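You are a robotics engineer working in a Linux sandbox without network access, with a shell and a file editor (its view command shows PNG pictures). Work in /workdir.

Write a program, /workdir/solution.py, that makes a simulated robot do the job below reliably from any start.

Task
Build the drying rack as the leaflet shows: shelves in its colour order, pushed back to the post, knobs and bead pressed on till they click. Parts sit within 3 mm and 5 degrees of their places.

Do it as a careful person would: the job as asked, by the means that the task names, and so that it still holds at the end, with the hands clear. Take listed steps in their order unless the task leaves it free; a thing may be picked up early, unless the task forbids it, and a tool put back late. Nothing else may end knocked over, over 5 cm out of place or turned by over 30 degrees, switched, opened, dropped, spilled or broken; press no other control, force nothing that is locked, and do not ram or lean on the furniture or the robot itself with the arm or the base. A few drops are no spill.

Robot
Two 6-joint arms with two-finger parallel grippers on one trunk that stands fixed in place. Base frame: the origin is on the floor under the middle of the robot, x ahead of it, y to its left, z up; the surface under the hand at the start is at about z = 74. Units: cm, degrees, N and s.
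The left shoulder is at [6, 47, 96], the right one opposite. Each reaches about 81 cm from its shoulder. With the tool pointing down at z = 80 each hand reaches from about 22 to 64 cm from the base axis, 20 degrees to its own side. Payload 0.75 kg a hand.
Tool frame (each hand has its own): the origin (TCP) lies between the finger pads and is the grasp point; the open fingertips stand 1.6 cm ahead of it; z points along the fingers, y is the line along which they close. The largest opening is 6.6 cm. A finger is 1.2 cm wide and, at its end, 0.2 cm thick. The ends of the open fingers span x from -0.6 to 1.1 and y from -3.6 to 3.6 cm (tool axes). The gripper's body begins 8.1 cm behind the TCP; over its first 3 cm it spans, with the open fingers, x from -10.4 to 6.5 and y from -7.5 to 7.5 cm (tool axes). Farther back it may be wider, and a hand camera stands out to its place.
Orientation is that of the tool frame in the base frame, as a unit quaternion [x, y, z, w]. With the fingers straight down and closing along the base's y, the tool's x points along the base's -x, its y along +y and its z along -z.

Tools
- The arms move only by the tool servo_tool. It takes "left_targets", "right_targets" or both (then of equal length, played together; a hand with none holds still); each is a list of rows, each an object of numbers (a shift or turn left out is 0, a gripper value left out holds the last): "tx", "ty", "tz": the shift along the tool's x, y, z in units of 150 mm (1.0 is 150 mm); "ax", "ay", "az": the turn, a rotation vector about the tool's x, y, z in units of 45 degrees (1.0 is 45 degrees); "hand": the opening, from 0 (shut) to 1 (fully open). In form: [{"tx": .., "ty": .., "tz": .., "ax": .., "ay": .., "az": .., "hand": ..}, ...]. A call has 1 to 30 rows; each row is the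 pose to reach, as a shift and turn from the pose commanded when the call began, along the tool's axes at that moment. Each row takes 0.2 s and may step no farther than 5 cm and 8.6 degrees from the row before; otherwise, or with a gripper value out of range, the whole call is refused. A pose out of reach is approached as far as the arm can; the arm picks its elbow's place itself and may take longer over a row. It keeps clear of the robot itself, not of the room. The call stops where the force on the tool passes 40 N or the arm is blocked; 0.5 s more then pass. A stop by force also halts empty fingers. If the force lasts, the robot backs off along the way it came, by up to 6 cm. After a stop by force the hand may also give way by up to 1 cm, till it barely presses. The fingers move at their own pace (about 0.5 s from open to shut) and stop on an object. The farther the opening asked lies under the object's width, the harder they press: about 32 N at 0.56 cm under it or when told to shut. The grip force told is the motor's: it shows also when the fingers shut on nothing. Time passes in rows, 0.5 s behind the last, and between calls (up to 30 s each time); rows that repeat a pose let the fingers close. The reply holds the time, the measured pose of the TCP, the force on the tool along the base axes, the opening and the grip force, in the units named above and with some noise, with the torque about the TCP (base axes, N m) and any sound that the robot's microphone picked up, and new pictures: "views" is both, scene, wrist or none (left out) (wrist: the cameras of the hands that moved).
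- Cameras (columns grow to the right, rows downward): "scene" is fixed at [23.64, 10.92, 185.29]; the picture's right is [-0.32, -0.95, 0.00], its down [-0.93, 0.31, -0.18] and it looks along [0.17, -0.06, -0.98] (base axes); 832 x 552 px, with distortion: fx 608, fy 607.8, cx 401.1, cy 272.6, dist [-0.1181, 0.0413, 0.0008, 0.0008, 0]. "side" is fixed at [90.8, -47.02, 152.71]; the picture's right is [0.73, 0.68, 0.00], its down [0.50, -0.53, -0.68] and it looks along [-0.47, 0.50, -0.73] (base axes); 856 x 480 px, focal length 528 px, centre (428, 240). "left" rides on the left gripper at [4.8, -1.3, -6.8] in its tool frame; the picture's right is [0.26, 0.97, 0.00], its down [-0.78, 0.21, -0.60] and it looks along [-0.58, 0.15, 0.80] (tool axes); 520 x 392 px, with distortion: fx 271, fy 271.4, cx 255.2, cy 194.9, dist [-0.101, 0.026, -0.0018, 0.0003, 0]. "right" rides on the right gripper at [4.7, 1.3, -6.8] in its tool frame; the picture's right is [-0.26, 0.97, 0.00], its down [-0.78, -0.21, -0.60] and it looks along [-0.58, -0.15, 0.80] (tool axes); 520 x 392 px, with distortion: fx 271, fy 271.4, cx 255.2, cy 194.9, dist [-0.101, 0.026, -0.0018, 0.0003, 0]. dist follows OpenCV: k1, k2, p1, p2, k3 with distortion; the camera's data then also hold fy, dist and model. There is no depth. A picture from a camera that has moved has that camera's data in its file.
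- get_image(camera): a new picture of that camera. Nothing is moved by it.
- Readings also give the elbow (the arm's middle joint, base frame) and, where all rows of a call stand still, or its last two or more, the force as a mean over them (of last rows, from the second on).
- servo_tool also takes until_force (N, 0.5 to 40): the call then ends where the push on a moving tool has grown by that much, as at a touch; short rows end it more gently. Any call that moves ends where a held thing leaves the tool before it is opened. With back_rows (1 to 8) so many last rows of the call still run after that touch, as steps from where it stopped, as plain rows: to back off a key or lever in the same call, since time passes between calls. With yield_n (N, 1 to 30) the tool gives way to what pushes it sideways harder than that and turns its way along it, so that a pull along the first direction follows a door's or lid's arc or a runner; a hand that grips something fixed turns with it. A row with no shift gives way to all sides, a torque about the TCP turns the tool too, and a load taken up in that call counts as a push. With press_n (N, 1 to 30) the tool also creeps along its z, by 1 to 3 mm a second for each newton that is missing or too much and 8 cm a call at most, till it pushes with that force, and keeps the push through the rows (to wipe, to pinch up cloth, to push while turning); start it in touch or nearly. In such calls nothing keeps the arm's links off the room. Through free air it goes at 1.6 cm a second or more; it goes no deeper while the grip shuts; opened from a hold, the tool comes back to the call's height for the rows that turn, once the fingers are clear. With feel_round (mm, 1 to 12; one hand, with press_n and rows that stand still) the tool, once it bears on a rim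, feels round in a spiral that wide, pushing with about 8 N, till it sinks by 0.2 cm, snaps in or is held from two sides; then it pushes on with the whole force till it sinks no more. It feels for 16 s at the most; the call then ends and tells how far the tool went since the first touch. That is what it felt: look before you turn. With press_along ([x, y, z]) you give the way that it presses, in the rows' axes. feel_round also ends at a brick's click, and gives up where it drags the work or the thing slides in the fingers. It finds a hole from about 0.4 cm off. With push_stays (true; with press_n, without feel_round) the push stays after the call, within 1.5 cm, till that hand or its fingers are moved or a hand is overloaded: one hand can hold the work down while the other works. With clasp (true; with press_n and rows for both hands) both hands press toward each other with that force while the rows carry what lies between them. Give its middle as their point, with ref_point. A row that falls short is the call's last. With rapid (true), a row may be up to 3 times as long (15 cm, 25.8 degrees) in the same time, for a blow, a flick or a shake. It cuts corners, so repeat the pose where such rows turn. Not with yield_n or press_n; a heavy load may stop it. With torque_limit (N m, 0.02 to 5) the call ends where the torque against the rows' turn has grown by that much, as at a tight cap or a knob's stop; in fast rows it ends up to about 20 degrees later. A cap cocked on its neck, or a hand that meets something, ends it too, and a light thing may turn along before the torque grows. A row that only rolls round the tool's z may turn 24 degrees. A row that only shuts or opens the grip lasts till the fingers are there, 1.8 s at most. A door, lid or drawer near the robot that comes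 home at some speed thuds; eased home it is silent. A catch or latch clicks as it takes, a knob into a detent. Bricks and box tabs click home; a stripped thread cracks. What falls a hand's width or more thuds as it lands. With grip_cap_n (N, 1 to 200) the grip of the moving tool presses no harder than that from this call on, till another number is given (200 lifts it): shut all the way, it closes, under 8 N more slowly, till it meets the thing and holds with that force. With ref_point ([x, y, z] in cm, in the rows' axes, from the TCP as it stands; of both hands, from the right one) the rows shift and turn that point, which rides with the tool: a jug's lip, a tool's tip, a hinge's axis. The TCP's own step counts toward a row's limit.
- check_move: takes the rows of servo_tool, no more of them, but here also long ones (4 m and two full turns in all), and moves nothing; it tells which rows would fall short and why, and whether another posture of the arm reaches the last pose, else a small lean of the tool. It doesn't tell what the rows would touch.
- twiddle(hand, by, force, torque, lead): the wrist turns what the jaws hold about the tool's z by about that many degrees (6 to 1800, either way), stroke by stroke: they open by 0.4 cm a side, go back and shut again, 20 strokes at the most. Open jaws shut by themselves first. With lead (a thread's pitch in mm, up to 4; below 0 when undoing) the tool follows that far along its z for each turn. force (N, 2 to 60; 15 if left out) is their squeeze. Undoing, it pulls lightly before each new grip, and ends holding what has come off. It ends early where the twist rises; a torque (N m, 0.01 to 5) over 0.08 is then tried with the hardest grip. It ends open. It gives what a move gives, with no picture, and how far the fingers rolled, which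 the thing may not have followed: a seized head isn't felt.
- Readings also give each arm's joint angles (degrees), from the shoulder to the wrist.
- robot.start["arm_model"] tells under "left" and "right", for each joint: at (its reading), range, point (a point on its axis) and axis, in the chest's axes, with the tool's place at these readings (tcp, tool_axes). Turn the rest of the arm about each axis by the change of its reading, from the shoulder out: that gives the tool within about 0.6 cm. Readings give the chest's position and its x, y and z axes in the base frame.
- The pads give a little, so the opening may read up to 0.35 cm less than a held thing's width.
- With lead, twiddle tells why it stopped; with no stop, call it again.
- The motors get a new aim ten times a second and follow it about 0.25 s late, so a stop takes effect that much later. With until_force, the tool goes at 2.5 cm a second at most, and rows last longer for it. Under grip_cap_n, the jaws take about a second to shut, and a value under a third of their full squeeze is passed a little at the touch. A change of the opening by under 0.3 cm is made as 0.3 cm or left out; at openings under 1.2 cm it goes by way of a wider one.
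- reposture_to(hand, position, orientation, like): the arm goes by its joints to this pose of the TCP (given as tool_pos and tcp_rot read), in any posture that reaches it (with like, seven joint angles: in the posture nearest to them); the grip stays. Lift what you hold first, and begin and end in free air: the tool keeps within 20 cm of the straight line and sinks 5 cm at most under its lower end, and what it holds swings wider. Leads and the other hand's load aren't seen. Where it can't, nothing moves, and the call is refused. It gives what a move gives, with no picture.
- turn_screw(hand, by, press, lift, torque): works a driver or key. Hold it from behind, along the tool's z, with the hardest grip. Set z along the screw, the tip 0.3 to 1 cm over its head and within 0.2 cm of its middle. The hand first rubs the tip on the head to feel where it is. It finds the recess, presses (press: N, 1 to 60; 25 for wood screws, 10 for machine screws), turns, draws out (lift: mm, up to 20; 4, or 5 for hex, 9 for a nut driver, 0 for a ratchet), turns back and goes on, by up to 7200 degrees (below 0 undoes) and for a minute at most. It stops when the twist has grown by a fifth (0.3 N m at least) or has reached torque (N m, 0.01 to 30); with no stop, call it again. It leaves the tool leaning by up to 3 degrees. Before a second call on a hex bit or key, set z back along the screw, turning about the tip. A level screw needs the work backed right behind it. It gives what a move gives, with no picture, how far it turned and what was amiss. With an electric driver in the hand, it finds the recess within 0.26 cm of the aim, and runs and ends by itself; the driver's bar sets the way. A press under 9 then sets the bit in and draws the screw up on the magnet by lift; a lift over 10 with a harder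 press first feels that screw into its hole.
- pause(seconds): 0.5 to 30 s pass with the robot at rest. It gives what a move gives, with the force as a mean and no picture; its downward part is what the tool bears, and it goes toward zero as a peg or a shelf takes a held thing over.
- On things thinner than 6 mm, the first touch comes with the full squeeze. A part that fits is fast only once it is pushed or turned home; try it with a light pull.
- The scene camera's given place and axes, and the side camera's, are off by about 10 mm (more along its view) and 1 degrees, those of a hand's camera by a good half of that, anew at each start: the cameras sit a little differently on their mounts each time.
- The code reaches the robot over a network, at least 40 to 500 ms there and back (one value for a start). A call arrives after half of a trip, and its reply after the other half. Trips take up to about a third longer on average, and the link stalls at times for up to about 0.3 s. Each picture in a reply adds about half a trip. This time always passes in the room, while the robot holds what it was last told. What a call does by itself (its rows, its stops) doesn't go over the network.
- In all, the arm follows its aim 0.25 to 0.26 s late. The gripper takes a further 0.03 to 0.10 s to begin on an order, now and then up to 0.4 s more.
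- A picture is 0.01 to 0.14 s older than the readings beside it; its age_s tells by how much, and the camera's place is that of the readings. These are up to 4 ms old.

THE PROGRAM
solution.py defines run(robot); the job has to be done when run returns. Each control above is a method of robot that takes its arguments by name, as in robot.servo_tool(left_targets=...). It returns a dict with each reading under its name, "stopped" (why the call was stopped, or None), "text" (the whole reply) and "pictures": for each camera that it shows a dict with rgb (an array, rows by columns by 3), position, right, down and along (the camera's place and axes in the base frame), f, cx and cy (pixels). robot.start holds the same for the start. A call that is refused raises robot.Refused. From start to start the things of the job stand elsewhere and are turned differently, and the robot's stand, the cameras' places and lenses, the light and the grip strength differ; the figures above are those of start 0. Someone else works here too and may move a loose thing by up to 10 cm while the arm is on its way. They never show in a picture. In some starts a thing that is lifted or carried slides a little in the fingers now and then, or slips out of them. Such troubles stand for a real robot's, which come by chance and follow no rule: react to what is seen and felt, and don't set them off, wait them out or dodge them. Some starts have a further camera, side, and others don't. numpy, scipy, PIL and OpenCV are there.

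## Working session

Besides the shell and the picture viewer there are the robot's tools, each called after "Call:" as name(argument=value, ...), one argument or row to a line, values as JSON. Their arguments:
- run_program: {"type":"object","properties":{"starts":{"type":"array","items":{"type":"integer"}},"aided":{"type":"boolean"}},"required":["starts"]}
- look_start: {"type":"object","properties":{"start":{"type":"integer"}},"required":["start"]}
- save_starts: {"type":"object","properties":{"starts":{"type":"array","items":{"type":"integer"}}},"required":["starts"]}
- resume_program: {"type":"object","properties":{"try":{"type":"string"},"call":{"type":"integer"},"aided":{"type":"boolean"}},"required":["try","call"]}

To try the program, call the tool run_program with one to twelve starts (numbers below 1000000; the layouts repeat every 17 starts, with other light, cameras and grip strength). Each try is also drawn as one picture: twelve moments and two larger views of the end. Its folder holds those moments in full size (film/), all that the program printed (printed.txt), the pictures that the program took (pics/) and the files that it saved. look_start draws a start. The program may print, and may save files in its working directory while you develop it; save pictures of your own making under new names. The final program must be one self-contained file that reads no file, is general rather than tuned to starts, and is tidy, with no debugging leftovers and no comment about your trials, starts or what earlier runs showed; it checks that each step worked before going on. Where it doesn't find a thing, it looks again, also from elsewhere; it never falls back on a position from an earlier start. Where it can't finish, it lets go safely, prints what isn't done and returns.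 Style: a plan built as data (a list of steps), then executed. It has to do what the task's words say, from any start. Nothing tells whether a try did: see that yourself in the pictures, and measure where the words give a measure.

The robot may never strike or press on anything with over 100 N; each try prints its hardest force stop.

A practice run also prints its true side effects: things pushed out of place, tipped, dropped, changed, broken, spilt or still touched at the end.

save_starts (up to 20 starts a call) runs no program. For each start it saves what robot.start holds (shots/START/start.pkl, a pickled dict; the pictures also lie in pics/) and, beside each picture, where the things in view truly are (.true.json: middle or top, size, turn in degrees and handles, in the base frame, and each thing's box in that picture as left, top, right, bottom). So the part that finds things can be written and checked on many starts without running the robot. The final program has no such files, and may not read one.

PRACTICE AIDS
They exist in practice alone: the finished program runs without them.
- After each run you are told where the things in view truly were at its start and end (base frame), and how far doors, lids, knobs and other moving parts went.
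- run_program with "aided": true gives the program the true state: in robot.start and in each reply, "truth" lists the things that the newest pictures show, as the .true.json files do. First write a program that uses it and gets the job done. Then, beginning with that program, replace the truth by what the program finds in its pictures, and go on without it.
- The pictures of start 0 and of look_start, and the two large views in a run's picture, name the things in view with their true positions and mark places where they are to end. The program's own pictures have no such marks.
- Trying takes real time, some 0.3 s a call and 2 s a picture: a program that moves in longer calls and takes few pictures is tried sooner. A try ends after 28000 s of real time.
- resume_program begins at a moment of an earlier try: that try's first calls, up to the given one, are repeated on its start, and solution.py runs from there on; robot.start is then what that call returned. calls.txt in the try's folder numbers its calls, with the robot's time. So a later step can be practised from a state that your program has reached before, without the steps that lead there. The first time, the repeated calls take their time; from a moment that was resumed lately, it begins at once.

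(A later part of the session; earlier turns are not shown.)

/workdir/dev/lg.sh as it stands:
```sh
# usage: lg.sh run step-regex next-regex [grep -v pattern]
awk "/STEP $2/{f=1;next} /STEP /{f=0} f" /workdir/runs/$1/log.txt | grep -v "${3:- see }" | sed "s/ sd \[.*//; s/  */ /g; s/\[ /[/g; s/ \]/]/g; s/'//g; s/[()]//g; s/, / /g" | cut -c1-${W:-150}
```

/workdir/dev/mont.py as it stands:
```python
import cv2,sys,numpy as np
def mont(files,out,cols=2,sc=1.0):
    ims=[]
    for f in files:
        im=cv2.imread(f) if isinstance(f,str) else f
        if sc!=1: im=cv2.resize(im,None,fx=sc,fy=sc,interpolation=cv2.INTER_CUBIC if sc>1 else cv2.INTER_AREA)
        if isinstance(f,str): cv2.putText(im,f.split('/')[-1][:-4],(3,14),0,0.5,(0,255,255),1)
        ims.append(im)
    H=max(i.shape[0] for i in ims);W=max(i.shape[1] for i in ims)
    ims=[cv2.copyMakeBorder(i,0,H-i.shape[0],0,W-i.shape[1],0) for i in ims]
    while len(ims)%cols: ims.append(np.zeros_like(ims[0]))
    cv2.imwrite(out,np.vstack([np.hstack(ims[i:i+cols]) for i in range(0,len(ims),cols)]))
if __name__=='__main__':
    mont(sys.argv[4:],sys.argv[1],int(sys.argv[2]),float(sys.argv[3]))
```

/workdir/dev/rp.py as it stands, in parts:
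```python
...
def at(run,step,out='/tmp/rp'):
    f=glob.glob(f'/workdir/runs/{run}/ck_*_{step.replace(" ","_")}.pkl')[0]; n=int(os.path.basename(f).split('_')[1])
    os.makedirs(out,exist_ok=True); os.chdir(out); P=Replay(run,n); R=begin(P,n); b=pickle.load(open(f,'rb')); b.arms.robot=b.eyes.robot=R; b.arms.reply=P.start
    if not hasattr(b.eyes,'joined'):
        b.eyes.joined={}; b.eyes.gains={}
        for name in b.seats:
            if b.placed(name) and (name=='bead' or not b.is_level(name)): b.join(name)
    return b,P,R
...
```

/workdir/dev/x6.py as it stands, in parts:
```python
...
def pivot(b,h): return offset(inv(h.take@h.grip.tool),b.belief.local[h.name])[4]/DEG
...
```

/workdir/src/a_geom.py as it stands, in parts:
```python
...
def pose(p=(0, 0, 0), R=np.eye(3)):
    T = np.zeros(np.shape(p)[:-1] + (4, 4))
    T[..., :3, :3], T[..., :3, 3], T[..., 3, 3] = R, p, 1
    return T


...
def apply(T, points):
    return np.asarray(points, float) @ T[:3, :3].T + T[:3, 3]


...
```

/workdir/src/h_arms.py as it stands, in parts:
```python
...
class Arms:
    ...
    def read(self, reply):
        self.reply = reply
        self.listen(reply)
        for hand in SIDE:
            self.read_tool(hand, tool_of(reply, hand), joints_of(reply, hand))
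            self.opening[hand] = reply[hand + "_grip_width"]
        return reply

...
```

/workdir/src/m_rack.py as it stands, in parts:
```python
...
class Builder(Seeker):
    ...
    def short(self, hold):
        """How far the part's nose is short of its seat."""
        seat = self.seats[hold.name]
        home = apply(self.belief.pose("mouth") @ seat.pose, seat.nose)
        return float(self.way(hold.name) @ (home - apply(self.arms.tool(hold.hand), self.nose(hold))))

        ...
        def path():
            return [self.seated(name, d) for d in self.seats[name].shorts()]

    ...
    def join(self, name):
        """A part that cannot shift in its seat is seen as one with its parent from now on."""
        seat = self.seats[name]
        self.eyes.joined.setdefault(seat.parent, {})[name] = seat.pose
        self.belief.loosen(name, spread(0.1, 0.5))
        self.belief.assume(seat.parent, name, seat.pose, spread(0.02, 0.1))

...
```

```bash
cd /workdir; cat > dev/t71.py <<'E'
import glob,sys,re,collections,numpy as np
R=collections.defaultdict(list)
for d in sorted(glob.glob('/workdir/runs/%s_*'%sys.argv[1])):
    s=''; tr=collections.Counter()
    for l in open(d+'/log.txt'):
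        if 'RESULT' in l:
            w=l.split('RESULT')[1].split(); v=[float(x) for x in re.findall(r'-?\d+\.?\d*',' '.join(w[1:]))]; R[w[0]].append(v[:15]); s+=w[1]
        if 'TROUBLE' in l: tr[' '.join(l.split('TROUBLE')[1].split()[1:])[:50]]+=1; s+='!'
    print(d[-7:],s,dict(tr))
for k,v in sorted(R.items()):
    a=np.array([x[:12] for x in v]); f=a[a[:,0]==0]
    print('%-10s %2d/%2d'%(k,a[:,0].sum(),len(a)),'s1 %.2f±%.2f'%(a[:,2].mean(),a[:,2].std()),'pivot(fail)',f[:,5].round(0).tolist(),'land',a[:,8:10].mean(0).round(2),a[:,8:10].std(0).round(2),'in at',a[a[:,0]==1][:,10:12].mean(0).round(2))
    if len(v[0])>12: print('    seen',[(int(x[0]),*x[12:]) for x in v])
E
python dev/t71.py 043 2>/dev/null
```

```text
start64 0101!!00000!!!!!!!!!!!!!!!!!!!!!!!!!!!!! {"out of the left arm's reach": 31}
start67 !0!100000011!1! {'base is not where it was': 1, "out of the left arm's reach": 1, "out of the right arm's reach": 1, 'the post is not where it was': 1}
start74 1!0!000000111111101110011101010101111111 {"out of the left arm's reach": 2}
start75 00100!0!1! {"out of the left arm's reach": 3}
start77 0010010!1101! {"out of the left arm's reach": 1, 'the fingers did not get down to the post': 1}
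start81 !0101!010!!!!!!!!!!!!!!!!!!!!!!!!!!!!!!!! {'base is not where it was': 1, "out of the left arm's reach": 33}
start82 11000011111111111!00!11111111111111!1011 {"out of the right arm's reach": 3}
start83 0!01111!0!0!01100011!10000!10111!011111! {"out of the left arm's reach": 1, "out of the right arm's reach": 7}
hardland    9/ 9 s1 1.36±0.11 pivot(fail) [] land [-0.05  0.  ] [0.06 0.04] in at [-0.02  0.02]
hardsight   7/12 s1 1.75±0.15 pivot(fail) [2.0, 3.0, 2.0, -2.0, 5.0] land [0.13 0.01] [0.13 0.12] in at [-0.03 -0.05]
    seen [(0, -0.16, 0.3, 1.8), (0, 0.01, 0.04, 0.7), (0, 0.05, -0.05, 0.0), (1, -0.04, -0.05, 0.4), (1, -0.03, -0.0, 0.0), (1, -0.07, 0.12, 1.1), (1, 0.0, -0.1, 0.1), (0, 0.19, -0.05, 0.3), (1, -0.06, 0.01, -0.3), (1, -0.0, 0.03, 1.4), (0, -0.0, 0.22, 1.0), (1, 0.07, 0.02, 0.4)]
hardwide    5/12 s1 1.78±0.13 pivot(fail) [-2.0, 2.0, -3.0, -2.0, -1.0, 3.0, -1.0] land [0.19 0.05] [0.18 0.15] in at [-0.   -0.02]
softfeel   11/17 s1 1.81±0.18 pivot(fail) [4.0, 2.0, 6.0, 4.0, -2.0, 1.0] land [0.06 0.  ] [0.12 0.12] in at [ 0.02 -0.04]
softland    9/10 s1 1.33±0.13 pivot(fail) [-1.0] land [-0.09 -0.  ] [0.06 0.04] in at [-0.02  0.02]
softsight   9/17 s1 1.78±0.12 pivot(fail) [-0.0, 4.0, 4.0, 2.0, -3.0, 2.0, -5.0, 6.0] land [ 0.01 -0.02] [0.11 0.13] in at [-0.   -0.01]
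    seen [(0, -0.22, 0.07, 1.1), (0, -0.22, -0.02, 1.5), (0, -0.39, -0.33, 2.3), (1, 0.14, -0.07, 0.3), (0, -0.19, -0.02, 0.2), (1, -0.04, 0.05, -0.2), (0, -0.02, -0.02, -0.2), (0, -0.22, 0.14, 1.2), (1, -0.03, 0.01, 0.2), (1, 0.07, 0.12, -1.6), (1, -0.16, -0.18, 1.1), (1, 0.02, 0.05, 0.9), (1, -0.01, -0.01, 0.4), (0, 0.03, -0.17, 0.3), (0, -0.03, 0.36, 0.4), (1, 0.07, -0.07, 0.1), (1, -0.0, 0.05, -0.4)]
softsmall   6/14 s1 1.76±0.17 pivot(fail) [-0.0, 2.0, -1.0, 3.0, 0.0, -1.0, 0.0, 3.0] land [0.02 0.01] [0.08 0.1 ] in at [-0.01  0.  ]
softwide    9/13 s1 1.79±0.14 pivot(fail) [-0.0, 1.0, -3.0, 1.0] land [ 0.07 -0.07] [0.09 0.08] in at [-0.02  0.01]
softzig     6/17 s1 1.83±0.15 pivot(fail) [-0.0, 2.0, 3.0, -0.0, 1.0, -2.0, 0.0, -1.0, 2.0, 0.0, -0.0] land [ 0.06 -0.01] [0.12 0.1 ] in at [0.02 0.01]
tilt+10     3/ 4 s1 1.79±0.15 pivot(fail) [-0.0] land [-0.12 -0.12] [0.14 0.08] in at [-0.03  0.03]
tilt+5      8/10 s1 1.73±0.07 pivot(fail) [5.0, 3.0] land [0.07 0.01] [0.17 0.09] in at [-0.06  0.  ]
tilt-6      6/17 s1 1.78±0.15 pivot(fail) [-3.0, -1.0, 0.0, -1.0, 2.0, -3.0, -1.0, -4.0, -3.0, -1.0, -2.0] land [0.36 0.02] [0.16 0.1 ] in at [0.01 0.02]
```

```bash
cd /workdir; for r in 75 67; do grep -v " see " runs/043_start$r/log.txt | tail -9 | sed 's/ sd \[.*//; s/  */ /g; s/\[ /[/g; s/ \]/]/g' | cut -c1-150; done; grep "see.*post" runs/043_start75/log.txt | tail -7 | cut -c1-130;  python dev/mont.py v/m.jpg 3 0.6 $(ls runs/043_start75/ov/* | tail -3) $(ls runs/043_start67/ov/* | tail -4 | head -3)
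```

```text
 170 285.4 nose 1.06 [0.03 -0.04 0.] [-0.08 -1.35 0.4] [-0.9, 1.0, -2.6] lean 0.00
 170 285.4 RESULT hardsight 1 0 1.62 1.01 1.06 -1.9 [0.07 -0.06] [-0.01 -0.02] [0.03 -0.04] seen [0. -0.1] 0.1
 171 288.1 nose 1.70 [0.43 0.38 -0.] [1.01 -0.94 0.06] [10.0, -10.5, 7.5] lean 0.00
 172 294.1 note wiggled
 174 294.1 nose 1.69 [-0.21 -0.24 0.] [-0.84 0.55 -0.03] [10.4, -12.3, 4.8] lean 0.00
 175 297.0 nose 1.63 [0.59 0.21 0.] [0.86 -1.12 0.14] [9.6, -10.9, 8.2] lean 0.00
 176 303.0 note wiggled
 178 303.0 nose 1.66 [-0.69 -0.1 -0.] [-0.12 3.16 0.38] [0.3, 0.2, 4.7] lean 0.00
 179 305.2 TROUBLE hardsight out of the left arm's reach
 216 360.1 ! servo_tool None {'the right tool went since the first touch': [0.43, -0.87, -0.34]}
 218 360.1 nose 1.19 [-0.19 0.08 -0.] [-1.32 3.52 -1.8] [-0.3, 3.1, 8.9] lean 0.00
 218 360.1 RESULT softfeel 1 0 1.74 1.42 1.19 -1.1 [-0.21 -0.08] [0.28 0.11] [0.2 -0.02] 
 219 362.4 nose 0.66 [-0.52 0.22 -0.] [0.54 0.8 -0.07] [2.8, 3.5, 17.8] lean 0.00
 220 364.2 nose 0.41 [-0.36 0.17 -0.] [0.33 0.67 -0.2] [2.2, 3.7, 18.6] lean 0.00
 221 370.2 note wiggled
 223 370.2 nose 1.66 [-0.15 0.13 -0.] [1.5 2.54 0.73] [0.3, 0.4, 14.3] lean 0.00
 227 373.6 seat post [-0.01 0.01 1.65 0.9 1.58 0.27]
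 227 373.6 TROUBLE softfeel the post is not where it was
 167  278.8   see right post sup 0.94 n 116 far 17 sur 6 [-0.23 -0.09 -0.09  0.11 -1.    0.46]
 169  285.4   see left post sup 0.69 n 70 far 15 sur 4 [-0.05  0.33  0.41 -2.15 -0.13 -0.17]
 170  285.4   see right post sup 0.94 n 102 far 16 sur 3 [ 0.17  0.04  0.08 -0.08  0.67 -0.44]
 173  294.1   see left post sup 0.72 n 82 far 16 sur 16 [-0.17 -0.08 -0.09  0.95 -0.6  -0.38]
 174  294.1   see right post sup 0.96 n 105 far 16 sur 8 [-0.14 -0.08 -0.08  0.04 -0.43  0.33]
 177  303.0   see left post sup 0.66 n 89 far 16 sur 10 [ 0.18 -0.26 -0.44  2.36  0.56  0.51]
 178  303.0   see right post sup 0.93 n 116 far 17 sur 27 [-0.24 -0.16 -0.13  0.39 -0.89  0.6 ]
```

View /workdir/v/m.jpg

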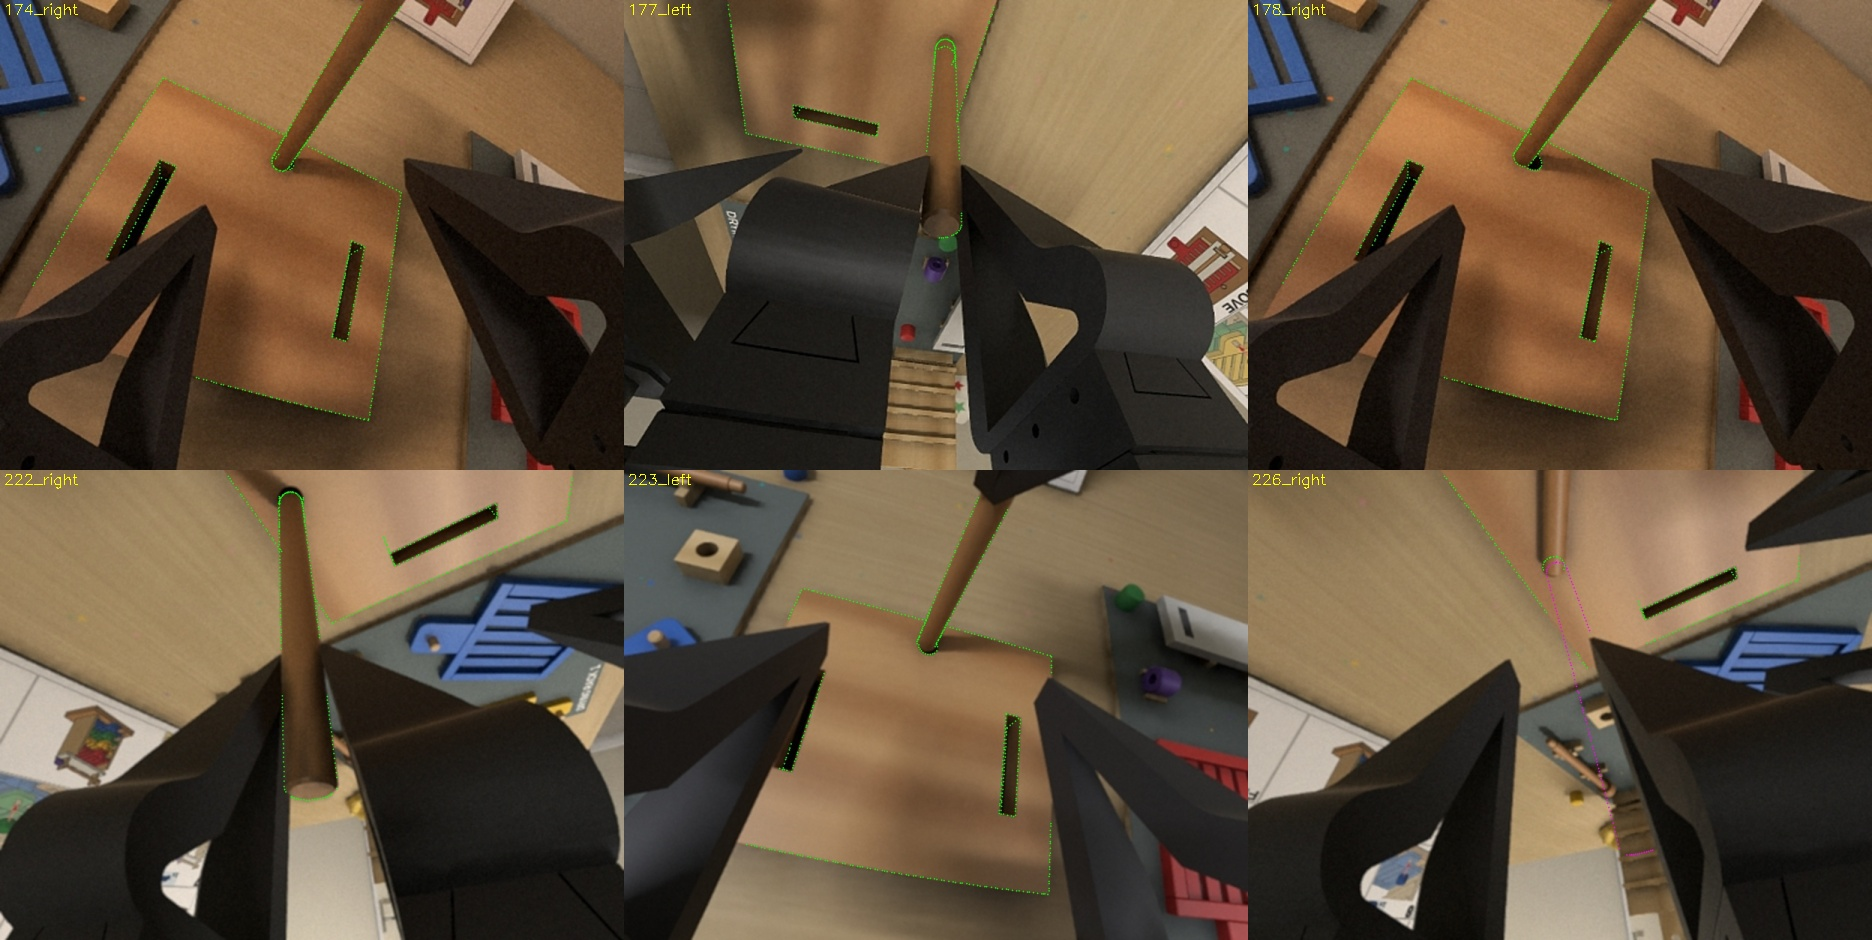

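```bash
cd /workdir; for r in runs/0[234]*; do [ -f $r/log.txt ] && awk -v r=${r:5} '/ STEP /{s=$4" "$5} / ! /{ if ($0 !~ /snap|click|first touch|out of reach/) print r, s, "|", $1, substr($0, index($0,"!")+13, 75)}' $r/log.txt; done | awk '{k=$1" "$2" "$3; c[k]++; if(c[k]<=2) print}' | cut -c1-130
```

```text
021_start6 base  | 18 stopped in row 1 (right hand): the force on the tool passed its limit at 40
021_start6 bead  | 504 None {'heard': 'thud'}
021_start9 base  | 20 stopped in row 1 (right hand): the force on the tool passed its limit at 40
027_start9 yellow knob | 536 stopped in row 4 (left hand): the force on the tool passed its limit at 42 
033_start51 bead  | 335 None {'heard': 'thud'}
034_start69 blue shelf | 508 None {'heard': 'thud'}
034_start71 blue shelf | 362 None {'heard': 'thud'}
034_start78 blue shelf | 405 stopped in row 6 (left hand): the held thing left the tool; the commanded p
034_start78 blue shelf | 461 None {'heard': 'thud'}
035_start73 green knob | 481 None {'the right wrist leant on something, up to 5 N': ''}
035_start73 green knob | 497 stopped in row 8 (right hand): the arm was blocked; the commanded pose is n
036_start59 green shelf | 444 None {'heard': 'pop'}
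039_start62 blue shelf | 583 stopped in row 5 (left hand): the held thing left the tool; the commanded p
041_start77 base  | 40 stopped in row 1 (left hand): the force on the tool passed its limit at 40 
041_start77 bead  | 484 None {'heard': 'thud'}
041_start85 bead  | 338 None {'heard': 'thud'}
041_start86 bead  | 335 None {'heard': 'thud'}
041_start86 yellow shelf | 646 stopped in row 6 (left hand): the held thing left the tool; the commanded p
```

```bash
cd /workdir; cat > dev/t72.py <<'E'
import glob,re,os,sys
for d in sorted(sum([glob.glob('/workdir/runs/'+a+'*') for a in sys.argv[2:]],[])):
    if not os.path.exists(d+'/log.txt'): continue
    on=False; s=''; last=99
    for l in open(d+'/log.txt'):
        if ' STEP ' in l: on=sys.argv[1] in l; s+=' #'*on
        if not on: continue
        m=re.search(r'press (\d+) sunk (\S+)',l)
        if m: s+=(' [' if int(m[1])==2 else ' ')+'%d'%round(float(m[2])*10)
        if 'heard' in l: s+=' '+l.split("'")[3].upper()
        if 'TROUBLE' in l: s+=' T'
    if '[' in s: print(d[-11:],s[:200])
E
python dev/t72.py bead 02 03 04; W=200 bash dev/lg.sh 041_start86 bead | grep -B7 -A3 -m1 thud;  W=200 bash dev/lg.sh 041_start85 bead | grep -B10 -A2 -m1 thud
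```

```text
033_start51  # T [1 7 THUD T T T T T T T
033_start53  # [2 3 [0 0 0 0 0 SNAP 1
033_start60  # [3 4 [0 0 0 0 1 SNAP 0
034_start69  # [2 3 [0 0 1 1 SNAP 3
034_start71  # [2 4 [0 1 1 1 SNAP 2
034_start73  # T [1 2 [1 1 2 2 2 2 SNAP 4
034_start78  # [3 5 [1 0 0 0 0 SNAP 1
036_start55  # [1 0 [0 1 0 1 SNAP 2
036_start59  # [2 3 [0 0 0 2 2 1 1 SNAP 1
039_start62  # [2 3 [3 6 8 7 9 SNAP 9
039_start65  # [1 2 [1 1 1 2 2 2 SNAP 3
040_start67  # [0 1 [0 0 SNAP 2
040_start74  # [1 2 [0 0 0 0 0 SNAP 1
040_start75  # [2 3 [1 1 1 SNAP 2
040_start80  # [3 4 [1 1 1 2 2 SNAP 3
041_start76  # [2 4 [0 2 2 2 1 1 SNAP 2
041_start77  # [3 4 [0 1 1 1 1 2 26 T T [0 0 0 0 0 1 2 2 2 4 6 5 5 5 4 T [0 0 0 0 0 0 0 0 1 0 0 0 -1 -1 -1 THUD T T [4 10 13 15 T T [4 9 11 14 14 14 T [4 11 13 15 T [3 9 11 13 13 14 14 14 T
041_start79  # [2 3 [1 1 1 SNAP 2
041_start82  # [2 2 [0 1 1 2 2 2 SNAP 3
041_start85  # T [1 2 [1 8 16 THUD T [5 11 21 T T [2 3 [0 0 1 SNAP 1
041_start86  # [0 0 THUD T [2 5 [0 1 1 SNAP 1
 325 577.0 note peck bead 1.0 [0. 0.08] mouth [-0.01 -0.03 -0.02]
 327 580.0 nose 1.04 [-0.13 -0.33 0.] [0.98 -0.25 0.43] [-7.6 -7.3 -1.5] lean -0.50
 329 584.0 nose 1.54 [0.05 -0.12 0.] [1.05 -0.12 -0.23] [-7.5 -7.5 -2.6] lean -0.57
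 330 586.8 nose 0.69 [0.06 0.12 -0.] [0.05 -0.16 0.07] [-7.3 -8.3 -2.3] lean -0.57
 331 586.8 nose 0.76 [0.06 0.1 -0.] [0.1 -0.11 0.14] [-7.3 -8.3 -2.3] lean -0.53
 332 589.1 press 2 sunk 0.00 right [0.16 0.  0.1  -0.09 -0.25 -0.13] [0.0 -5.0 -0.1] left [0.27 -0.03 0.21 0.  -0.56 -0.2] [-0.3 4.9 -3.0]
 333 590.8 press 4 sunk -0.03 right [0.02 -0.03 0.01 -0.28 -0.05 0.42] [-7.6 -11.9 -1.4] left [0.19 -0.09 0.12 -0.07 -0.23 0.05] [-4.0 7.3 1.5]
 335 594.3 ! servo_tool None {heard: thud}
 337 596.6 seat bead [0.01 0. 0.78 -0.07 0.35 0.11]
 339 599.0 TROUBLE the bead is not where it was
 349 619.2 spot scene bead [0.0 0.0 0.0] [25.6 23.2 75.7] 
 317 487.7 nose 1.05 [0.11 0.32 -0.] [-0.6 -1.05 0.46] [-10.3 -12.3 -0.8] lean 0.17
 318 492.0 note wiggled
 319 492.0 nose 0.54 [0.09 0.59 0.] [-1.07 0.75 2.86] [4.6 4.4 2.7] lean 0.16
 320 493.7 press 2 sunk 0.06 right [-0.02 0.05 0.1  -0.06 -0.18 0.16] [1.6 -2.6 -3.5] left [0.19 -0.14 0.18 -0.33 -0.59 0.25] [-3.1 4.1 0.4]
 321 495.1 press 4 sunk 0.17 right [-0.06 0.11 0.  0.03 -0.33 -0.21] [9.8 2.2 0.9] left [0.06 -0.04 0.03 0.  -0.31 0.09] [2.5 2.0 1.0]
 325 500.0 seat bead [0.01 0.02 0.21 -1.39 -0.1 1.33]
 331 507.9 miss poke [-0.12 0.09 0.15]
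 332 509.4 press 2 sunk 0.06 right [0.16 0.09 0.27 0.17 -0.39 -0.37] [-1.0 -4.2 -0.4] left [0.21 0.  0.17 0.14 -0.41 0.26] [-5.6 6.8 -0.1]
 333 510.8 press 4 sunk 0.75 right [-0.6  0.57 -0.17 0.42 0.11 0.69] [5.5 3.8 -1.8] left [-0.03 -0.35 0.16 -0.32 -0.51 -0.11] [4.7 -0.6 3.7]
 334 512.2 press 6 sunk 1.64 right [-0.55 0.79 0.03 0.42 -0.5  -0.23] [-8.4 -9.9 -0.2] left [-0.07 -0.33 0.14 -0.57 -0.32 -0.24] [9.0 -4.7 1.7]
 338 519.7 ! servo_tool None {heard: thud}
 340 520.9 seat rod [-1.03 0.03 0.03 -0.11 1.4 0.11]
 340 520.9 TROUBLE the bead has not clicked
```

```bash
cd /workdir; python dev/t72.py knob 04 | cut -c1-190; W=200 bash dev/lg.sh 041_start77 bead | grep -m10 "press" | tail -8; W=200 bash dev/lg.sh 021_start6 bead | grep "press\|!" | head; ls runs/041_start77/film runs/041_start85/film; grep "STEP" runs/041_start77/log.txt | tail -2
```

```text
040_start67  # [4 10 11 14 17 18 18 [5 7 7 7 8 SNAP 10 # [2 6 11 SNAP 13 # [4 6 8 10 12 13 14 [6 7 8 SNAP 9 # [3 8 12 17 18 18 18 [5 9 SNAP 13
040_start74  # [3 6 6 7 8 9 11 [7 10 10 12 12 SNAP 16 # [2 8 11 SNAP 13 # [4 8 11 12 12 12 13 [7 8 8 8 8 9 9 SNAP 10 # [4 8 14 17 19 19 19 [6 12 13 13 14 14 SNAP 15
040_start75  # [4 9 13 SNAP 16 # T T T T T T T T T T
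040_start80  # [4 10 10 11 11 12 12 [5 6 6 7 8 9 SNAP 10 # [6 10 14 14 16 16 SNAP 17 # [4 5 SNAP 6 # [4 6 9 12 14 14 14 [7 13 13 14 15 15 15 15 SNAP 16
041_start76  # [6 10 11 11 12 SNAP 14 # [5 7 8 8 11 14 14 [4 10 11 11 SNAP 13 # [3 8 9 SNAP 11 # [6 11 16 18 19 22 22 [6 7 8 8 9 8 SNAP 10
041_start79  # [5 8 SNAP 10 T T T T T T T T T T
041_start82  # [4 10 15 SNAP 16 # [4 7 7 SNAP 9 # [4 9 12 13 13 13 SNAP 15 # [1 4 8 13 18 20 SNAP 21
041_start85  # [3 5 6 SNAP 7 T T T T T T T T T T
041_start86  # [4 7 8 8 9 10 11 [3 7 8 8 9 10 10 SNAP 11 # [4 8 11 SNAP 13 # [4 8 11 SNAP 13 # [2 5 9 13 15 18 18 [2 8 13 14 14 15 15 SNAP 16
 360 592.0 press 2 sunk -0.01 right [0.1  0.01 0.06 -0.06 -0.15 -0.36] [-6.0 -9.0 -2.0] left [0.19 -0.02 0.31 -0.01 -0.32 0.12] [-4.1 5.9 0.3]
 361 593.6 press 4 sunk 0.07 right [-0.03 0.08 0.05 -0.02 -0.34 0.34] [1.2 -3.8 -2.3] left [0.07 0.02 -0.23 0.07 -0.08 -0.] [8.8 -2.0 0.2]
 362 595.1 press 6 sunk 0.08 right [0.01 0.01 -0.09 -0.06 -0.24 -0.06] [11.1 -1.6 1.2] left [-0.01 -0.02 -0.15 0.28 0.53 -0.19] [-9.4 13.8 -0.8]
 363 596.6 press 8 sunk 0.09 right [0.02 0.01 -0.06 -0.06 -0.19 -0.22] [-6.9 -13.2 -0.9] left [-0.04 -0.03 0.06 0.45 0.6  -0.5] [-7.1 13.6 -0.2]
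 364 598.2 press 10 sunk 0.06 right [-0.08 -0.03 -0.03 -0.14 -0.1  0.32] [0.2 -13.5 -4.5] left [-0.03 -0.03 0.1  0.4  0.47 -0.72] [-3.3 12.4 0.6]
 365 599.7 press 12 sunk 0.16 right [0.14 0.12 0.18 0.15 -0.39 -0.01] [-1.8 -17.7 1.8] left [-0.04 -0.01 -0.05 0.45 0.41 -0.64] [1.8 12.3 2.8]
 366 601.3 press 14 sunk 2.56 right [-1.5  2.17 0.56 1.86 0.42 1.61] [-3.5 -6.2 -0.5] left [-0.79 -1.51 0.45 -2.18 -1.34 0.05] [8.9 -4.0 -0.1]
 423 697.9 press 2 sunk -0.01 right [-0.  -0.01 -0.03 -0.07 0.22 -0.26] [0.8 -5.1 -1.9] left [0.06 -0.01 0.13 0.04 -0.36 -0.04] [-4.1 8.4 0.3]
 490 659.3 press 2 short 0.12 right [0.11 0.3  0.29 0.23 -0.48 0.04] [-3.0 -2.5 -4.4] left [-0.18 -0.22 0.03 -0.15 0.21 0.] [-2.0 4.7 0.6]
 491 660.7 press 4 short 0.11 right [0.05 0.  0.18 0.23 -1.21 -0.69] [5.0 -1.7 3.1] left [-0.11 -0.16 -0.07 -0.3  -0.09 -0.12] [14.2 -3.2 8.5]
 492 662.1 press 6 short 0.05 right [0.21 0.23 0.25 -0.09 0.39 0.16] [-9.1 -10.7 2.1] left [-0.02 0.12 -0.06 0.67 -0.15 -0.07] [-6.4 13.7 0.5]
 493 663.6 press 8 short -0.01 right [0.17 -0.02 0.19 0.44 -0.49 -0.66] [2.5 -9.7 5.1] left [0.04 0.11 -0.07 -0.04 -0.1  -0.23] [9.3 7.0 7.7]
 494 665.0 press 10 short -0.27 right [0.39 0.19 0.35 0.02 0.08 0.57] [-13.0 -18.7 3.6] left [0.1  0.21 -0.08 0.45 0.06 0.12] [-8.3 21.7 0.5]
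 495 666.4 press 12 short -0.91 right [0.27 0.23 0.33 0.32 -1.48 -0.72] [4.5 -11.0 5.5] left [0.04 -0.03 -0.08 0.03 -0.3  -0.05] [8.5 11.8 5.7]
 496 667.8 press 14 short -1.83 right [0.25 0.52 0.42 0.1  -0.17 0.49] [-10.0 -22.0 3.3] left [-0.18 -0.24 -0.11 -0.04 -0.29 -0.22] [14.3 9.9 5.1]
 497 669.2 press 16 short -6.70 right [-0.42 2.29 0.37 1.47 0.52 0.83] [-1.7 -1.0 1.4] left [-2.71 -2.33 0.12 -0.54 1.14 -2.41] [-4.7 7.3 0.2]
 498 670.6 press 18.5 short -8.10 right [-0.06 2.38 0.35 1.05 0.49 0.7] [-6.4 -5.2 -1.3] left [-1.92 -1.68 0.  -0.67 0.34 -2.22] [1.4 -0.4 1.5]
 499 672.0 press 21 short -10.30 right [0.36 2.51 0.66 0.72 -0.36 0.69] [-7.2 -6.6 -2.7] left [-1.51 -1.41 -0.09 -0.56 0.42 -1.61] [-9.5 5.9 1.3]
runs/041_start77/film:
00_0s.png
01_61s.png
02_111s.png
03_156s.png
04_234s.png
05_326s.png
06_502s.png
07_627s.png
08_729s.png
09_853s.png
10_1054s.png
11_1213s.png

runs/041_start85/film:
00_0s.png
01_72s.png
02_122s.png
03_206s.png
04_341s.png
05_492s.png
06_687s.png
07_713s.png
08_739s.png
09_764s.png
10_789s.png
11_950s.png
 258  449.6 STEP rod
 313  520.0 STEP bead
```

```bash
cd /workdir; W=150 bash dev/lg.sh 041_start77 bead XXX | awk '$1>=332 && $1<=359' | grep -v "see.*\(mouth\|base\)" | tail -32; cd dev; cat > t73.py <<'E'
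from rp import *
run,step=sys.argv[1:3]
b,P,R=at(run,step)
def tr(kind,*a):
    if kind=='press' or (kind=='miss' and a[0]=='poke'):
        out=[]
        for h in SIDE:
            T=inv(b.belief.pose('base'))@b.belief.pose(h); rod=b.belief.pose('rod','base'); c=apply(rod,(0,0,-ROD_HEAD if h=='left' else ROD_LENGTH+1))
            out+= [h,(apply(T,FINGERTIP)-c).round(2)]+(['z',T[:3,2].round(2),'x',T[:3,0].round(2)] if kind=='miss' else [])
        print(R.n,kind,*out)
lib.trace=tr
s=[s for s in PLAN if short(s)==step][0]
try: s.action(b,*s.arguments)
except Exception as e: print(repr(e))
E
python t73.py 041_start77 bead
```

```text
 332 550.1 see left rod sup 0.73 n 89 far 11 sur 7 [-0. -0.05 -0.1 -0.71 -0.03 -0.31]
 337 557.7 miss poke [-0.05 0. -0.24]
 337 557.7 note peck bead 1.0 [0. 0.08] mouth [0. 0.01 0.]
 339 560.3 see right rod sup 0.47 n 56 far 9 sur 2 [0.08 0.24 -0.01 -0.48 0.06 0.13]
 339 560.3 see right bead sup 0.92 n 67 far 8 sur 1 [-0. 0.01 -0.07 0.5 -0.12 -0.03]
 339 560.3 nose 1.46 [-0. 0.15 -0.] [-0.07 0.1 1.42] [-0.4 -2.0 -0.4] lean -0.03
 340 562.9 nose 0.99 [0.18 -0.11 -0.] [-0.28 -0.32 0.07] [-10.0 -10.3 -2.4] lean -0.03
 341 562.9 see right rod sup 0.56 n 46 far 9 sur 13 [0.04 0.07 -0.11 -0.95 0.28 -0.32]
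 341 562.9 see right bead sup 0.91 n 67 far 8 sur 2 [-0. 0.01 -0.08 0.47 -0.12 0.]
 341 562.9 nose 1.10 [0.02 -0.17 0.] [-0.38 -0.52 -0.05] [-10.0 -10.3 -2.4] lean 0.06
 342 567.5 note wiggled
 343 567.5 see right rod sup 0.49 n 49 far 9 sur 22 [-0.07 -0.01 0.09 0.77 -0.19 0.02]
 343 567.5 see right bead sup 0.89 n 64 far 8 sur 14 [-0.01 0.03 -0.05 3.14 -0.68 -0.51]
 343 567.5 nose 0.94 [0.04 -0.07 0.] [2.26 0.34 0.44] [6.4 3.0 4.9] lean 0.07
 343 567.5 note peck bead 1.0 [0. 0.08] mouth [0.01 0.01 0.]
 345 570.7 see right rod sup 0.52 n 55 far 9 sur 5 [0.03 0.21 -0.01 -0.58 0.18 -0.24]
 345 570.7 see right bead sup 0.83 n 71 far 8 sur 30 [0. 0.03 0.01 3.54 -0.82 -0.39]
 345 570.7 nose 1.47 [0.03 0. -0.] [6.34 -0.63 0.03] [0.2 0.3 0.1] lean -0.04
 346 573.1 nose 0.62 [0.02 -0.16 0.] [-0.35 -0.16 0.33] [-10.2 -7.7 -1.1] lean -0.04
 347 573.1 see right rod sup 0.60 n 51 far 9 sur 6 [-0. 0.07 -0.05 0.41 -0.13 0.05]
 347 573.1 see right bead sup 0.95 n 76 far 9 sur 0 [-0. 0.02 -0.04 0.35 -0.1 -0.01]
 347 573.1 nose 0.63 [-0. -0.16 0.] [-0.71 -0.05 0.36] [-10.2 -7.7 -1.1] lean -0.04
 348 575.1 press 2 sunk 0.26 right [0.09 0.27 0.02 0.17 -0.37 0.01] [-4.7 -6.2 -1.2] left [0.17 -0.12 0.32 -0.34 -0.29 0.18] [-6.5 7.3 -1.2]
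 349 576.7 press 4 sunk 0.38 right [-0.1  0.11 0.02 0.09 -0.09 -0.11] [-1.3 -6.8 2.1] left [-0.04 -0.06 0.01 0.  -0.04 -0.15] [8.6 -1.5 1.6]
 353 581.9 see right rod sup 0.65 n 43 far 12 sur 13 [0.11 0.18 -0.01 0.7 -0.2 0.04]
 353 581.9 see right bead sup 0.88 n 77 far 12 sur 0 [-0.04 -0.18 -0.09 0.21 -0.06 0.02]
 353 581.9 seat bead [0.01 -0.01 0.14 -0.32 -0.4 0.29]
 355 584.1 see right bead sup 0.88 n 54 far 11 sur 3 [-0.03 -0.05 0. 0.06 -0.01 0.01]
 359 590.5 miss poke [-0.27 0.08 0.04]
337 miss left [-0.35  0.11 -0.  ] z [ 0.5  -0.07 -0.86] x [ 0.85 -0.14  0.5 ] right [ 0.85  0.01 -0.18] z [-0.47  0.03 -0.88] x [-0.88 -0.01  0.47]
348 press left [-0.41  0.34  0.32] right [-0.57  0.16 -0.26]
349 press left [-0.51  0.13  0.01] right [-0.7  -0.05 -0.26]
359 miss left [-0.65  0.42 -0.09] z [ 0.5  -0.07 -0.87] x [ 0.85 -0.15  0.5 ] right [ 0.67  0.3  -0.28] z [-0.5  -0.05 -0.87] x [-0.86 -0.09  0.5 ]
360 press left [-0.59  0.62  0.21] right [ 0.68  0.4  -0.22]
361 press left [-0.66  0.49 -0.32] right [ 0.6   0.28 -0.23]
362 press left [-0.63  0.4  -0.25] right [ 0.59  0.31 -0.37]
363 press left [-0.64  0.35 -0.04] right [ 0.59  0.33 -0.34]
364 press left [-0.63  0.36 -0.  ] right [ 0.61  0.21 -0.32]
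365 press left [-0.65  0.36 -0.15] right [ 0.52  0.47 -0.1 ]
366 press left [ 0.77 -0.57  0.4 ] right [-1.9  -0.87  0.32]
Missing('the rod is not where it was')
```

```bash
cd /workdir; W=110 bash dev/lg.sh 041_start77 bead XXX | awk '$1>=367 && $1<=560' | grep "bead\|TROUBLE\|seat\| ! " | head -50; sed -n '/^def overlap/,/^def hole_shows/p' src/j_find.py; sed -n '/^def fit_shape/,$p' src/d_view.py | head -90
```

```text
 372 611.0 seat rod [0.13 0.01 -0.02 0.07 0.34 -0.42]
 372 611.0 TROUBLE the rod is not where it was
 391 645.4 seat rod [-0.08 -0.41 0.11 -0.1 0.68 -0.05]
 391 645.4 TROUBLE the rod is not where it was
 409 674.9 seat rod [-0.23 0.02 -0.06 0.06 1.47 0.28]
 418 689.5 see right bead sup 0.51 n 64 far 12 sur 46 [-1.14 -0.17 -0.87 -1.63 0.92 1.05]
 443 729.0 seat rod [-0.27 -0.02 -0.01 0.35 -1.25 -1.9]
 443 729.0 TROUBLE the bead has not clicked
 454 743.2 seat rod [-0.24 -0.03 -0.02 0.27 -1.29 -1.72]
 462 753.9 see right bead sup 0.43 n 53 far 13 sur 13 [-0.01 -0.47 0.24 -0.26 -0.23 -1.92]
 484 790.0 ! servo_tool None {heard: thud}
 487 793.5 seat rod [-0.37 -0.05 0.01 0.34 -0.96 -0.96]
 487 793.5 TROUBLE the bead has not clicked
 498 807.9 seat rod [-0.32 -0.04 -0. 0.35 -0.96 -0.96]
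 508 821.7 seat rod [-0.32 -0.04 -0.01 0.36 -0.67 -0.98]
 518 835.7 seat rod [-0.31 -0.03 -0.01 0.39 -0.42 -0.83]
 527 849.0 seat rod [-0.3 -0.01 -0.02 0.41 -0.53 -1.03]
 527 849.0 TROUBLE the rod does not go home
 538 863.4 seat rod [-0.24 -0.01 -0.04 0.41 -0.62 -1.38]
 547 875.7 see right bead sup 0.41 n 82 far 12 sur 15 [-0.68 -0.11 -0.3 -0.21 0.32 1.42]
def overlap(view, name, T):
    """How well a small part's outline covers the patch of its colour, from 0 to 1; T is its pose in the camera's frame."""
    corners = view.project(apply(T, KINDS[name].shape.corners))
    hull = ConvexHull(corners).equations
    grid = corners.mean(0) + np.dstack(np.mgrid[-20:21, -20:21]) * np.ptp(corners, axis=0).max() / 24
    inside = (grid @ hull[:, :2].T + hull[:, 2]).max(-1) < 0
    near = np.minimum(2 * alike(sample(view.image, grid), name), 1)
    return (near * inside).sum() / np.maximum(near, inside).sum()


def hole_shows(view, name, T):
def fit_shape(view, shape, prior, cov, screens=(), tries=5):
    """The pose of a shape in the camera's frame that fits the picture best, near a prior pose."""
    points, tangents, _ = visible_edges(view, shape, prior, screens)
    if len(points) < 12:
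        return None
    weight = np.linalg.inv(cov)
    starts = search_poses(view, points, tangents, prior, cov, tries)
    found = [refine(view, points, tangents, T, prior, weight, (2.5, 1.6, 1.0)) for T in starts]
    best = max(found, key=lambda m: m.support - 0.004 * m.cost)
    points, tangents, _ = visible_edges(view, shape, best.pose, screens, 3.0)
    if len(points) < 12:
        return None
    return refine(view, points, tangents, best.pose, prior, weight, (1.2, 0.8, 0.8))


def search_poses(view, points, tangents, prior, cov, keep):
    """A random search, ever narrower, for poses whose edges lie on the picture's."""
    rng = np.random.default_rng(1)
    pick = np.linspace(0, len(points) - 1, min(len(points), 130)).astype(int)
    P, tangents = apply(prior, points[pick]), tangents[pick] @ prior[:3, :3].T
    uv, normal, J, _ = view.lines(P, tangents, prior[:3, 3])
    root = np.linalg.cholesky(cov)
    _, spread, modes = np.linalg.svd(np.einsum("ni,nij->nj", normal, J) @ root / np.sqrt(len(P)), full_matrices=False)
    if spread[0] < 1.2:
        return [prior]
    modes = root @ modes.T
    bins = np.round(np.arctan2(normal[:, 1], normal[:, 0]) / np.pi * view.BINS).astype(int) % view.BINS
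    J = (J @ modes).reshape(-1, 6).astype(np.float32)

    def score(z, blur):
        at = uv + (z.astype(np.float32) @ J.T).reshape(len(z), -1, 2)
        u, v = np.clip(np.round(at), 0, view.size - 1).astype(int).transpose(2, 0, 1)
        return view.edge_map(blur)[bins, v, u].mean(1) - 0.004 * (z * z).sum(1)

    def best_apart(z, value, count, apart):
        chosen = []
        for i in np.argsort(-value)[:400]:
            if len(chosen) < count and all(norm((z[i] - c) * spread) > apart for c in chosen):
                chosen.append(z[i])
        return np.array(chosen)

    count = int(np.clip(60 * np.prod(np.maximum(spread / 2.5, 1)), 300, 9000))
    z = rng.normal(size=(count, 6)) * np.where(spread > 1, 1.3, 0)
    for blur, count, step in ((4, 4 * keep, 2.2), (2, 2 * keep, 1.0)) if spread[0] > 4 else ((2, 2 * keep, 1.0),):
        z = best_apart(z, score(z, blur), count, blur * 0.8)
        for _ in range(3):
            near = z[:, None] + rng.normal(size=(len(z), 30, 6)) * np.minimum(step / spread, 0.6)
            near[:, 0] = z
            z = near[np.arange(len(z)), score(near.reshape(-1, 6), blur).reshape(len(z), -1).argmax(1)]
    return [prior] + [nudge(prior, modes @ c) for c in best_apart(z, score(z, 2), keep, 1.5)]


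def find_mount(hand, shots):
    """Where a hand's camera truly sits, from its fingers in pictures given as (view, opening)."""
    nominal = inv(CAMERA_MOUNT[hand])
    lever = np.eye(6)
    lever[:3, 3:] = -skew(nominal[:3, 3])
    cov = lever @ np.diag([0.5, 0.5, 0.6] + [0.35 * DEG] * 3) ** 2 @ lever.T
    weight = np.linalg.inv(cov)
    sets = []
    for view, opening in shots:
        points = np.concatenate([FINGERS[w].points + EY * w * opening / 2 for w in (-1, 1)])
        tangents = np.concatenate([FINGERS[w].tangents for w in (-1, 1)])
        keep = view.shows(apply(nominal, points), 12)
        sets.append((view, points[keep], tangents[keep]))
    view, points, tangents = sets[0]
    starts = search_poses(view, points, tangents, nominal, cov, 10)
    found = [refine(view, points, tangents, T, nominal, weight, (3, 2, 1.2, 0.8)) for T in starts]

    def worth(m):
        uv, normal, _, _ = view.lines(apply(m.pose, points), tangents @ m.pose[:3, :3].T, m.pose[:3, 3])
        sides = [sample(view.image, (uv + k * normal)[None])[0].max(1) for k in (-3, 3)]
        return m.support - 0.004 * m.cost - np.mean(np.minimum(*sides) > 80)

    best = max(found, key=worth)
    T = best.pose
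    for _ in range(2):
        total, pull = weight.copy(), weight @ offset(T, nominal)
        for view, points, tangents in sets:
            m = refine(view, points, tangents, T, T, weight, (1.5, 0.8, 0.8))
            total += m.information
            pull += (m.information + weight) @ offset(T, m.pose)
        T = nudge(T, np.linalg.solve(total, pull))
    return inv(T), best.support
```

```bash
cd /workdir; cat > dev/t74.py <<'E'
import glob,re,os,sys,collections
R=collections.defaultdict(list)
for d in sorted(glob.glob('/workdir/runs/03[3469]*')+glob.glob('/workdir/runs/04[01]*')):
    if not os.path.exists(d+'/log.txt'): continue
    sees=[]; lastnose=None
    L=open(d+'/log.txt').read().split('\n')
    for i,l in enumerate(L):
        m=re.search(r'see (\w+) (bead|\w+ knob) sup (\S+) n (\d+) far (\d+) sur (\d+)',l)
        if m: sees.append((int(l[:4]),m[2],float(m[3]),int(m[6])))
        if 'miss poke' in l and sees and int(l[:4])-sees[-1][0]<7: R['poke '+sees[-1][1][-4:]].append(sees[-1][2:])
        m=re.search(r'seat (bead|\w+ knob)',l)
        if m: R['seat '+m[1][-4:]].append(tuple(s[2] for s in sees if int(l[:4])-s[0]<2))
        if ' nose ' in l and ' see ' not in l: lastnose=[float(x) for x in re.findall(r'-?\d+\.\d*',l.split('nose')[1])[:3]]; at=int(l[:4])
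        if 'press 2 ' in l and int(l[:4])-at<3:
            import math; R['nose '+sees[-1][1][-4:]].append((round(math.hypot(*lastnose[1:]),2),lastnose[0]))
for k,v in R.items(): print(k,len(v),str(sorted(v)).replace('0.','.').replace(', ',' '))
E
python dev/t74.py
```

```text
nose bead 23 [(.02 .03) (.02 .47) (.02 .58) (.03 .33) (.04 .53) (.04 .62) (.06 .61) (.07 .78) (.08 .67) (.09 .7) (.09 .72) (.1 .46) (.1 .64) (.12 .76) (.15 .57) (.16 .6) (.16 .61) (.16 .63) (.2 .61) (.22 .68) (.29 .7) (.46 .19) (.6 .54)]
seat bead 23 [(.42,) (.51,) (.88,) (.88,) (.88,) (.89,) (.9,) (.9,) (.9,) (.9,) (.9,) (.9,) (.91,) (.91,) (.91,) (.91,) (.91,) (.91,) (.92,) (.93,) (.95,) (.95,) (.96,)]
poke bead 43 [(.41 15) (.42 19) (.43 13) (.45 13) (.45 16) (.51 14) (.51 46) (.68 2) (.69 0) (.69 2) (.7 1) (.7 4) (.71 1) (.72 2) (.73 1) (.74 1) (.74 16) (.75 1) (.76 3) (.77 1) (.77 1) (.78 1) (.85 1) (.85 2) (.85 3) (.86 1) (.86 1) (.87 1) (.88 1) (.88 1) (.88 2) (.88 3) (.88 3) (.88 3) (.88 3) (.88 6) (.89 1) (.89 2) (.89 3) (.9 3) (.91 1) (.92 2) (.93 2)]
nose knob 41 [(.0 .14) (.01 -.13) (.01 .43) (.01 .46) (.01 .59) (.02 .18) (.02 .54) (.02 .57) (.02 .59) (.02 .72) (.03 .08) (.03 .17) (.03 .36) (.03 .52) (.03 .52) (.03 .57) (.03 .63) (.04 .06) (.04 .2) (.04 .21) (.04 .24) (.04 .34) (.04 .36) (.04 .59) (.04 .65) (.05 .1) (.05 .24) (.05 .45) (.05 .49) (.06 .23) (.06 .23) (.06 .5) (.06 .51) (.06 .53) (.07 .16) (.07 .46) (.09 .09) (.09 .27) (.09 .62) (.12 .59) (.13 .48)]
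seat knob 41 [(.46 .73) (.49 .41) (.52 .44) (.54 .79) (.56 .81) (.59 .65) (.6 .62) (.62 .23) (.62 .47) (.62 .61) (.64 .53) (.64 .63) (.65 .33) (.65 .43) (.65 .91) (.67 .27) (.67 .42) (.67 .47) (.68 .38) (.69 .69) (.7 .35) (.7 .84) (.72 .71) (.72 .79) (.73 .65) (.73 .77) (.74 .24) (.75 .83) (.76 .55) (.76 .59) (.77 .26) (.77 .48) (.78 .71) (.78 .84) (.79 .66) (.79 .77) (.8 .52) (.82,) (.82 .39) (.82 .7) (.84 .91)]
poke knob 18 [(.47 12) (.49 2) (.59 7) (.6 6) (.61 3) (.61 8) (.62 6) (.63 1) (.63 10) (.64 2) (.66 1) (.66 2) (.66 9) (.73 1) (.73 7) (.75 2) (.78 1) (.79 15)]
```

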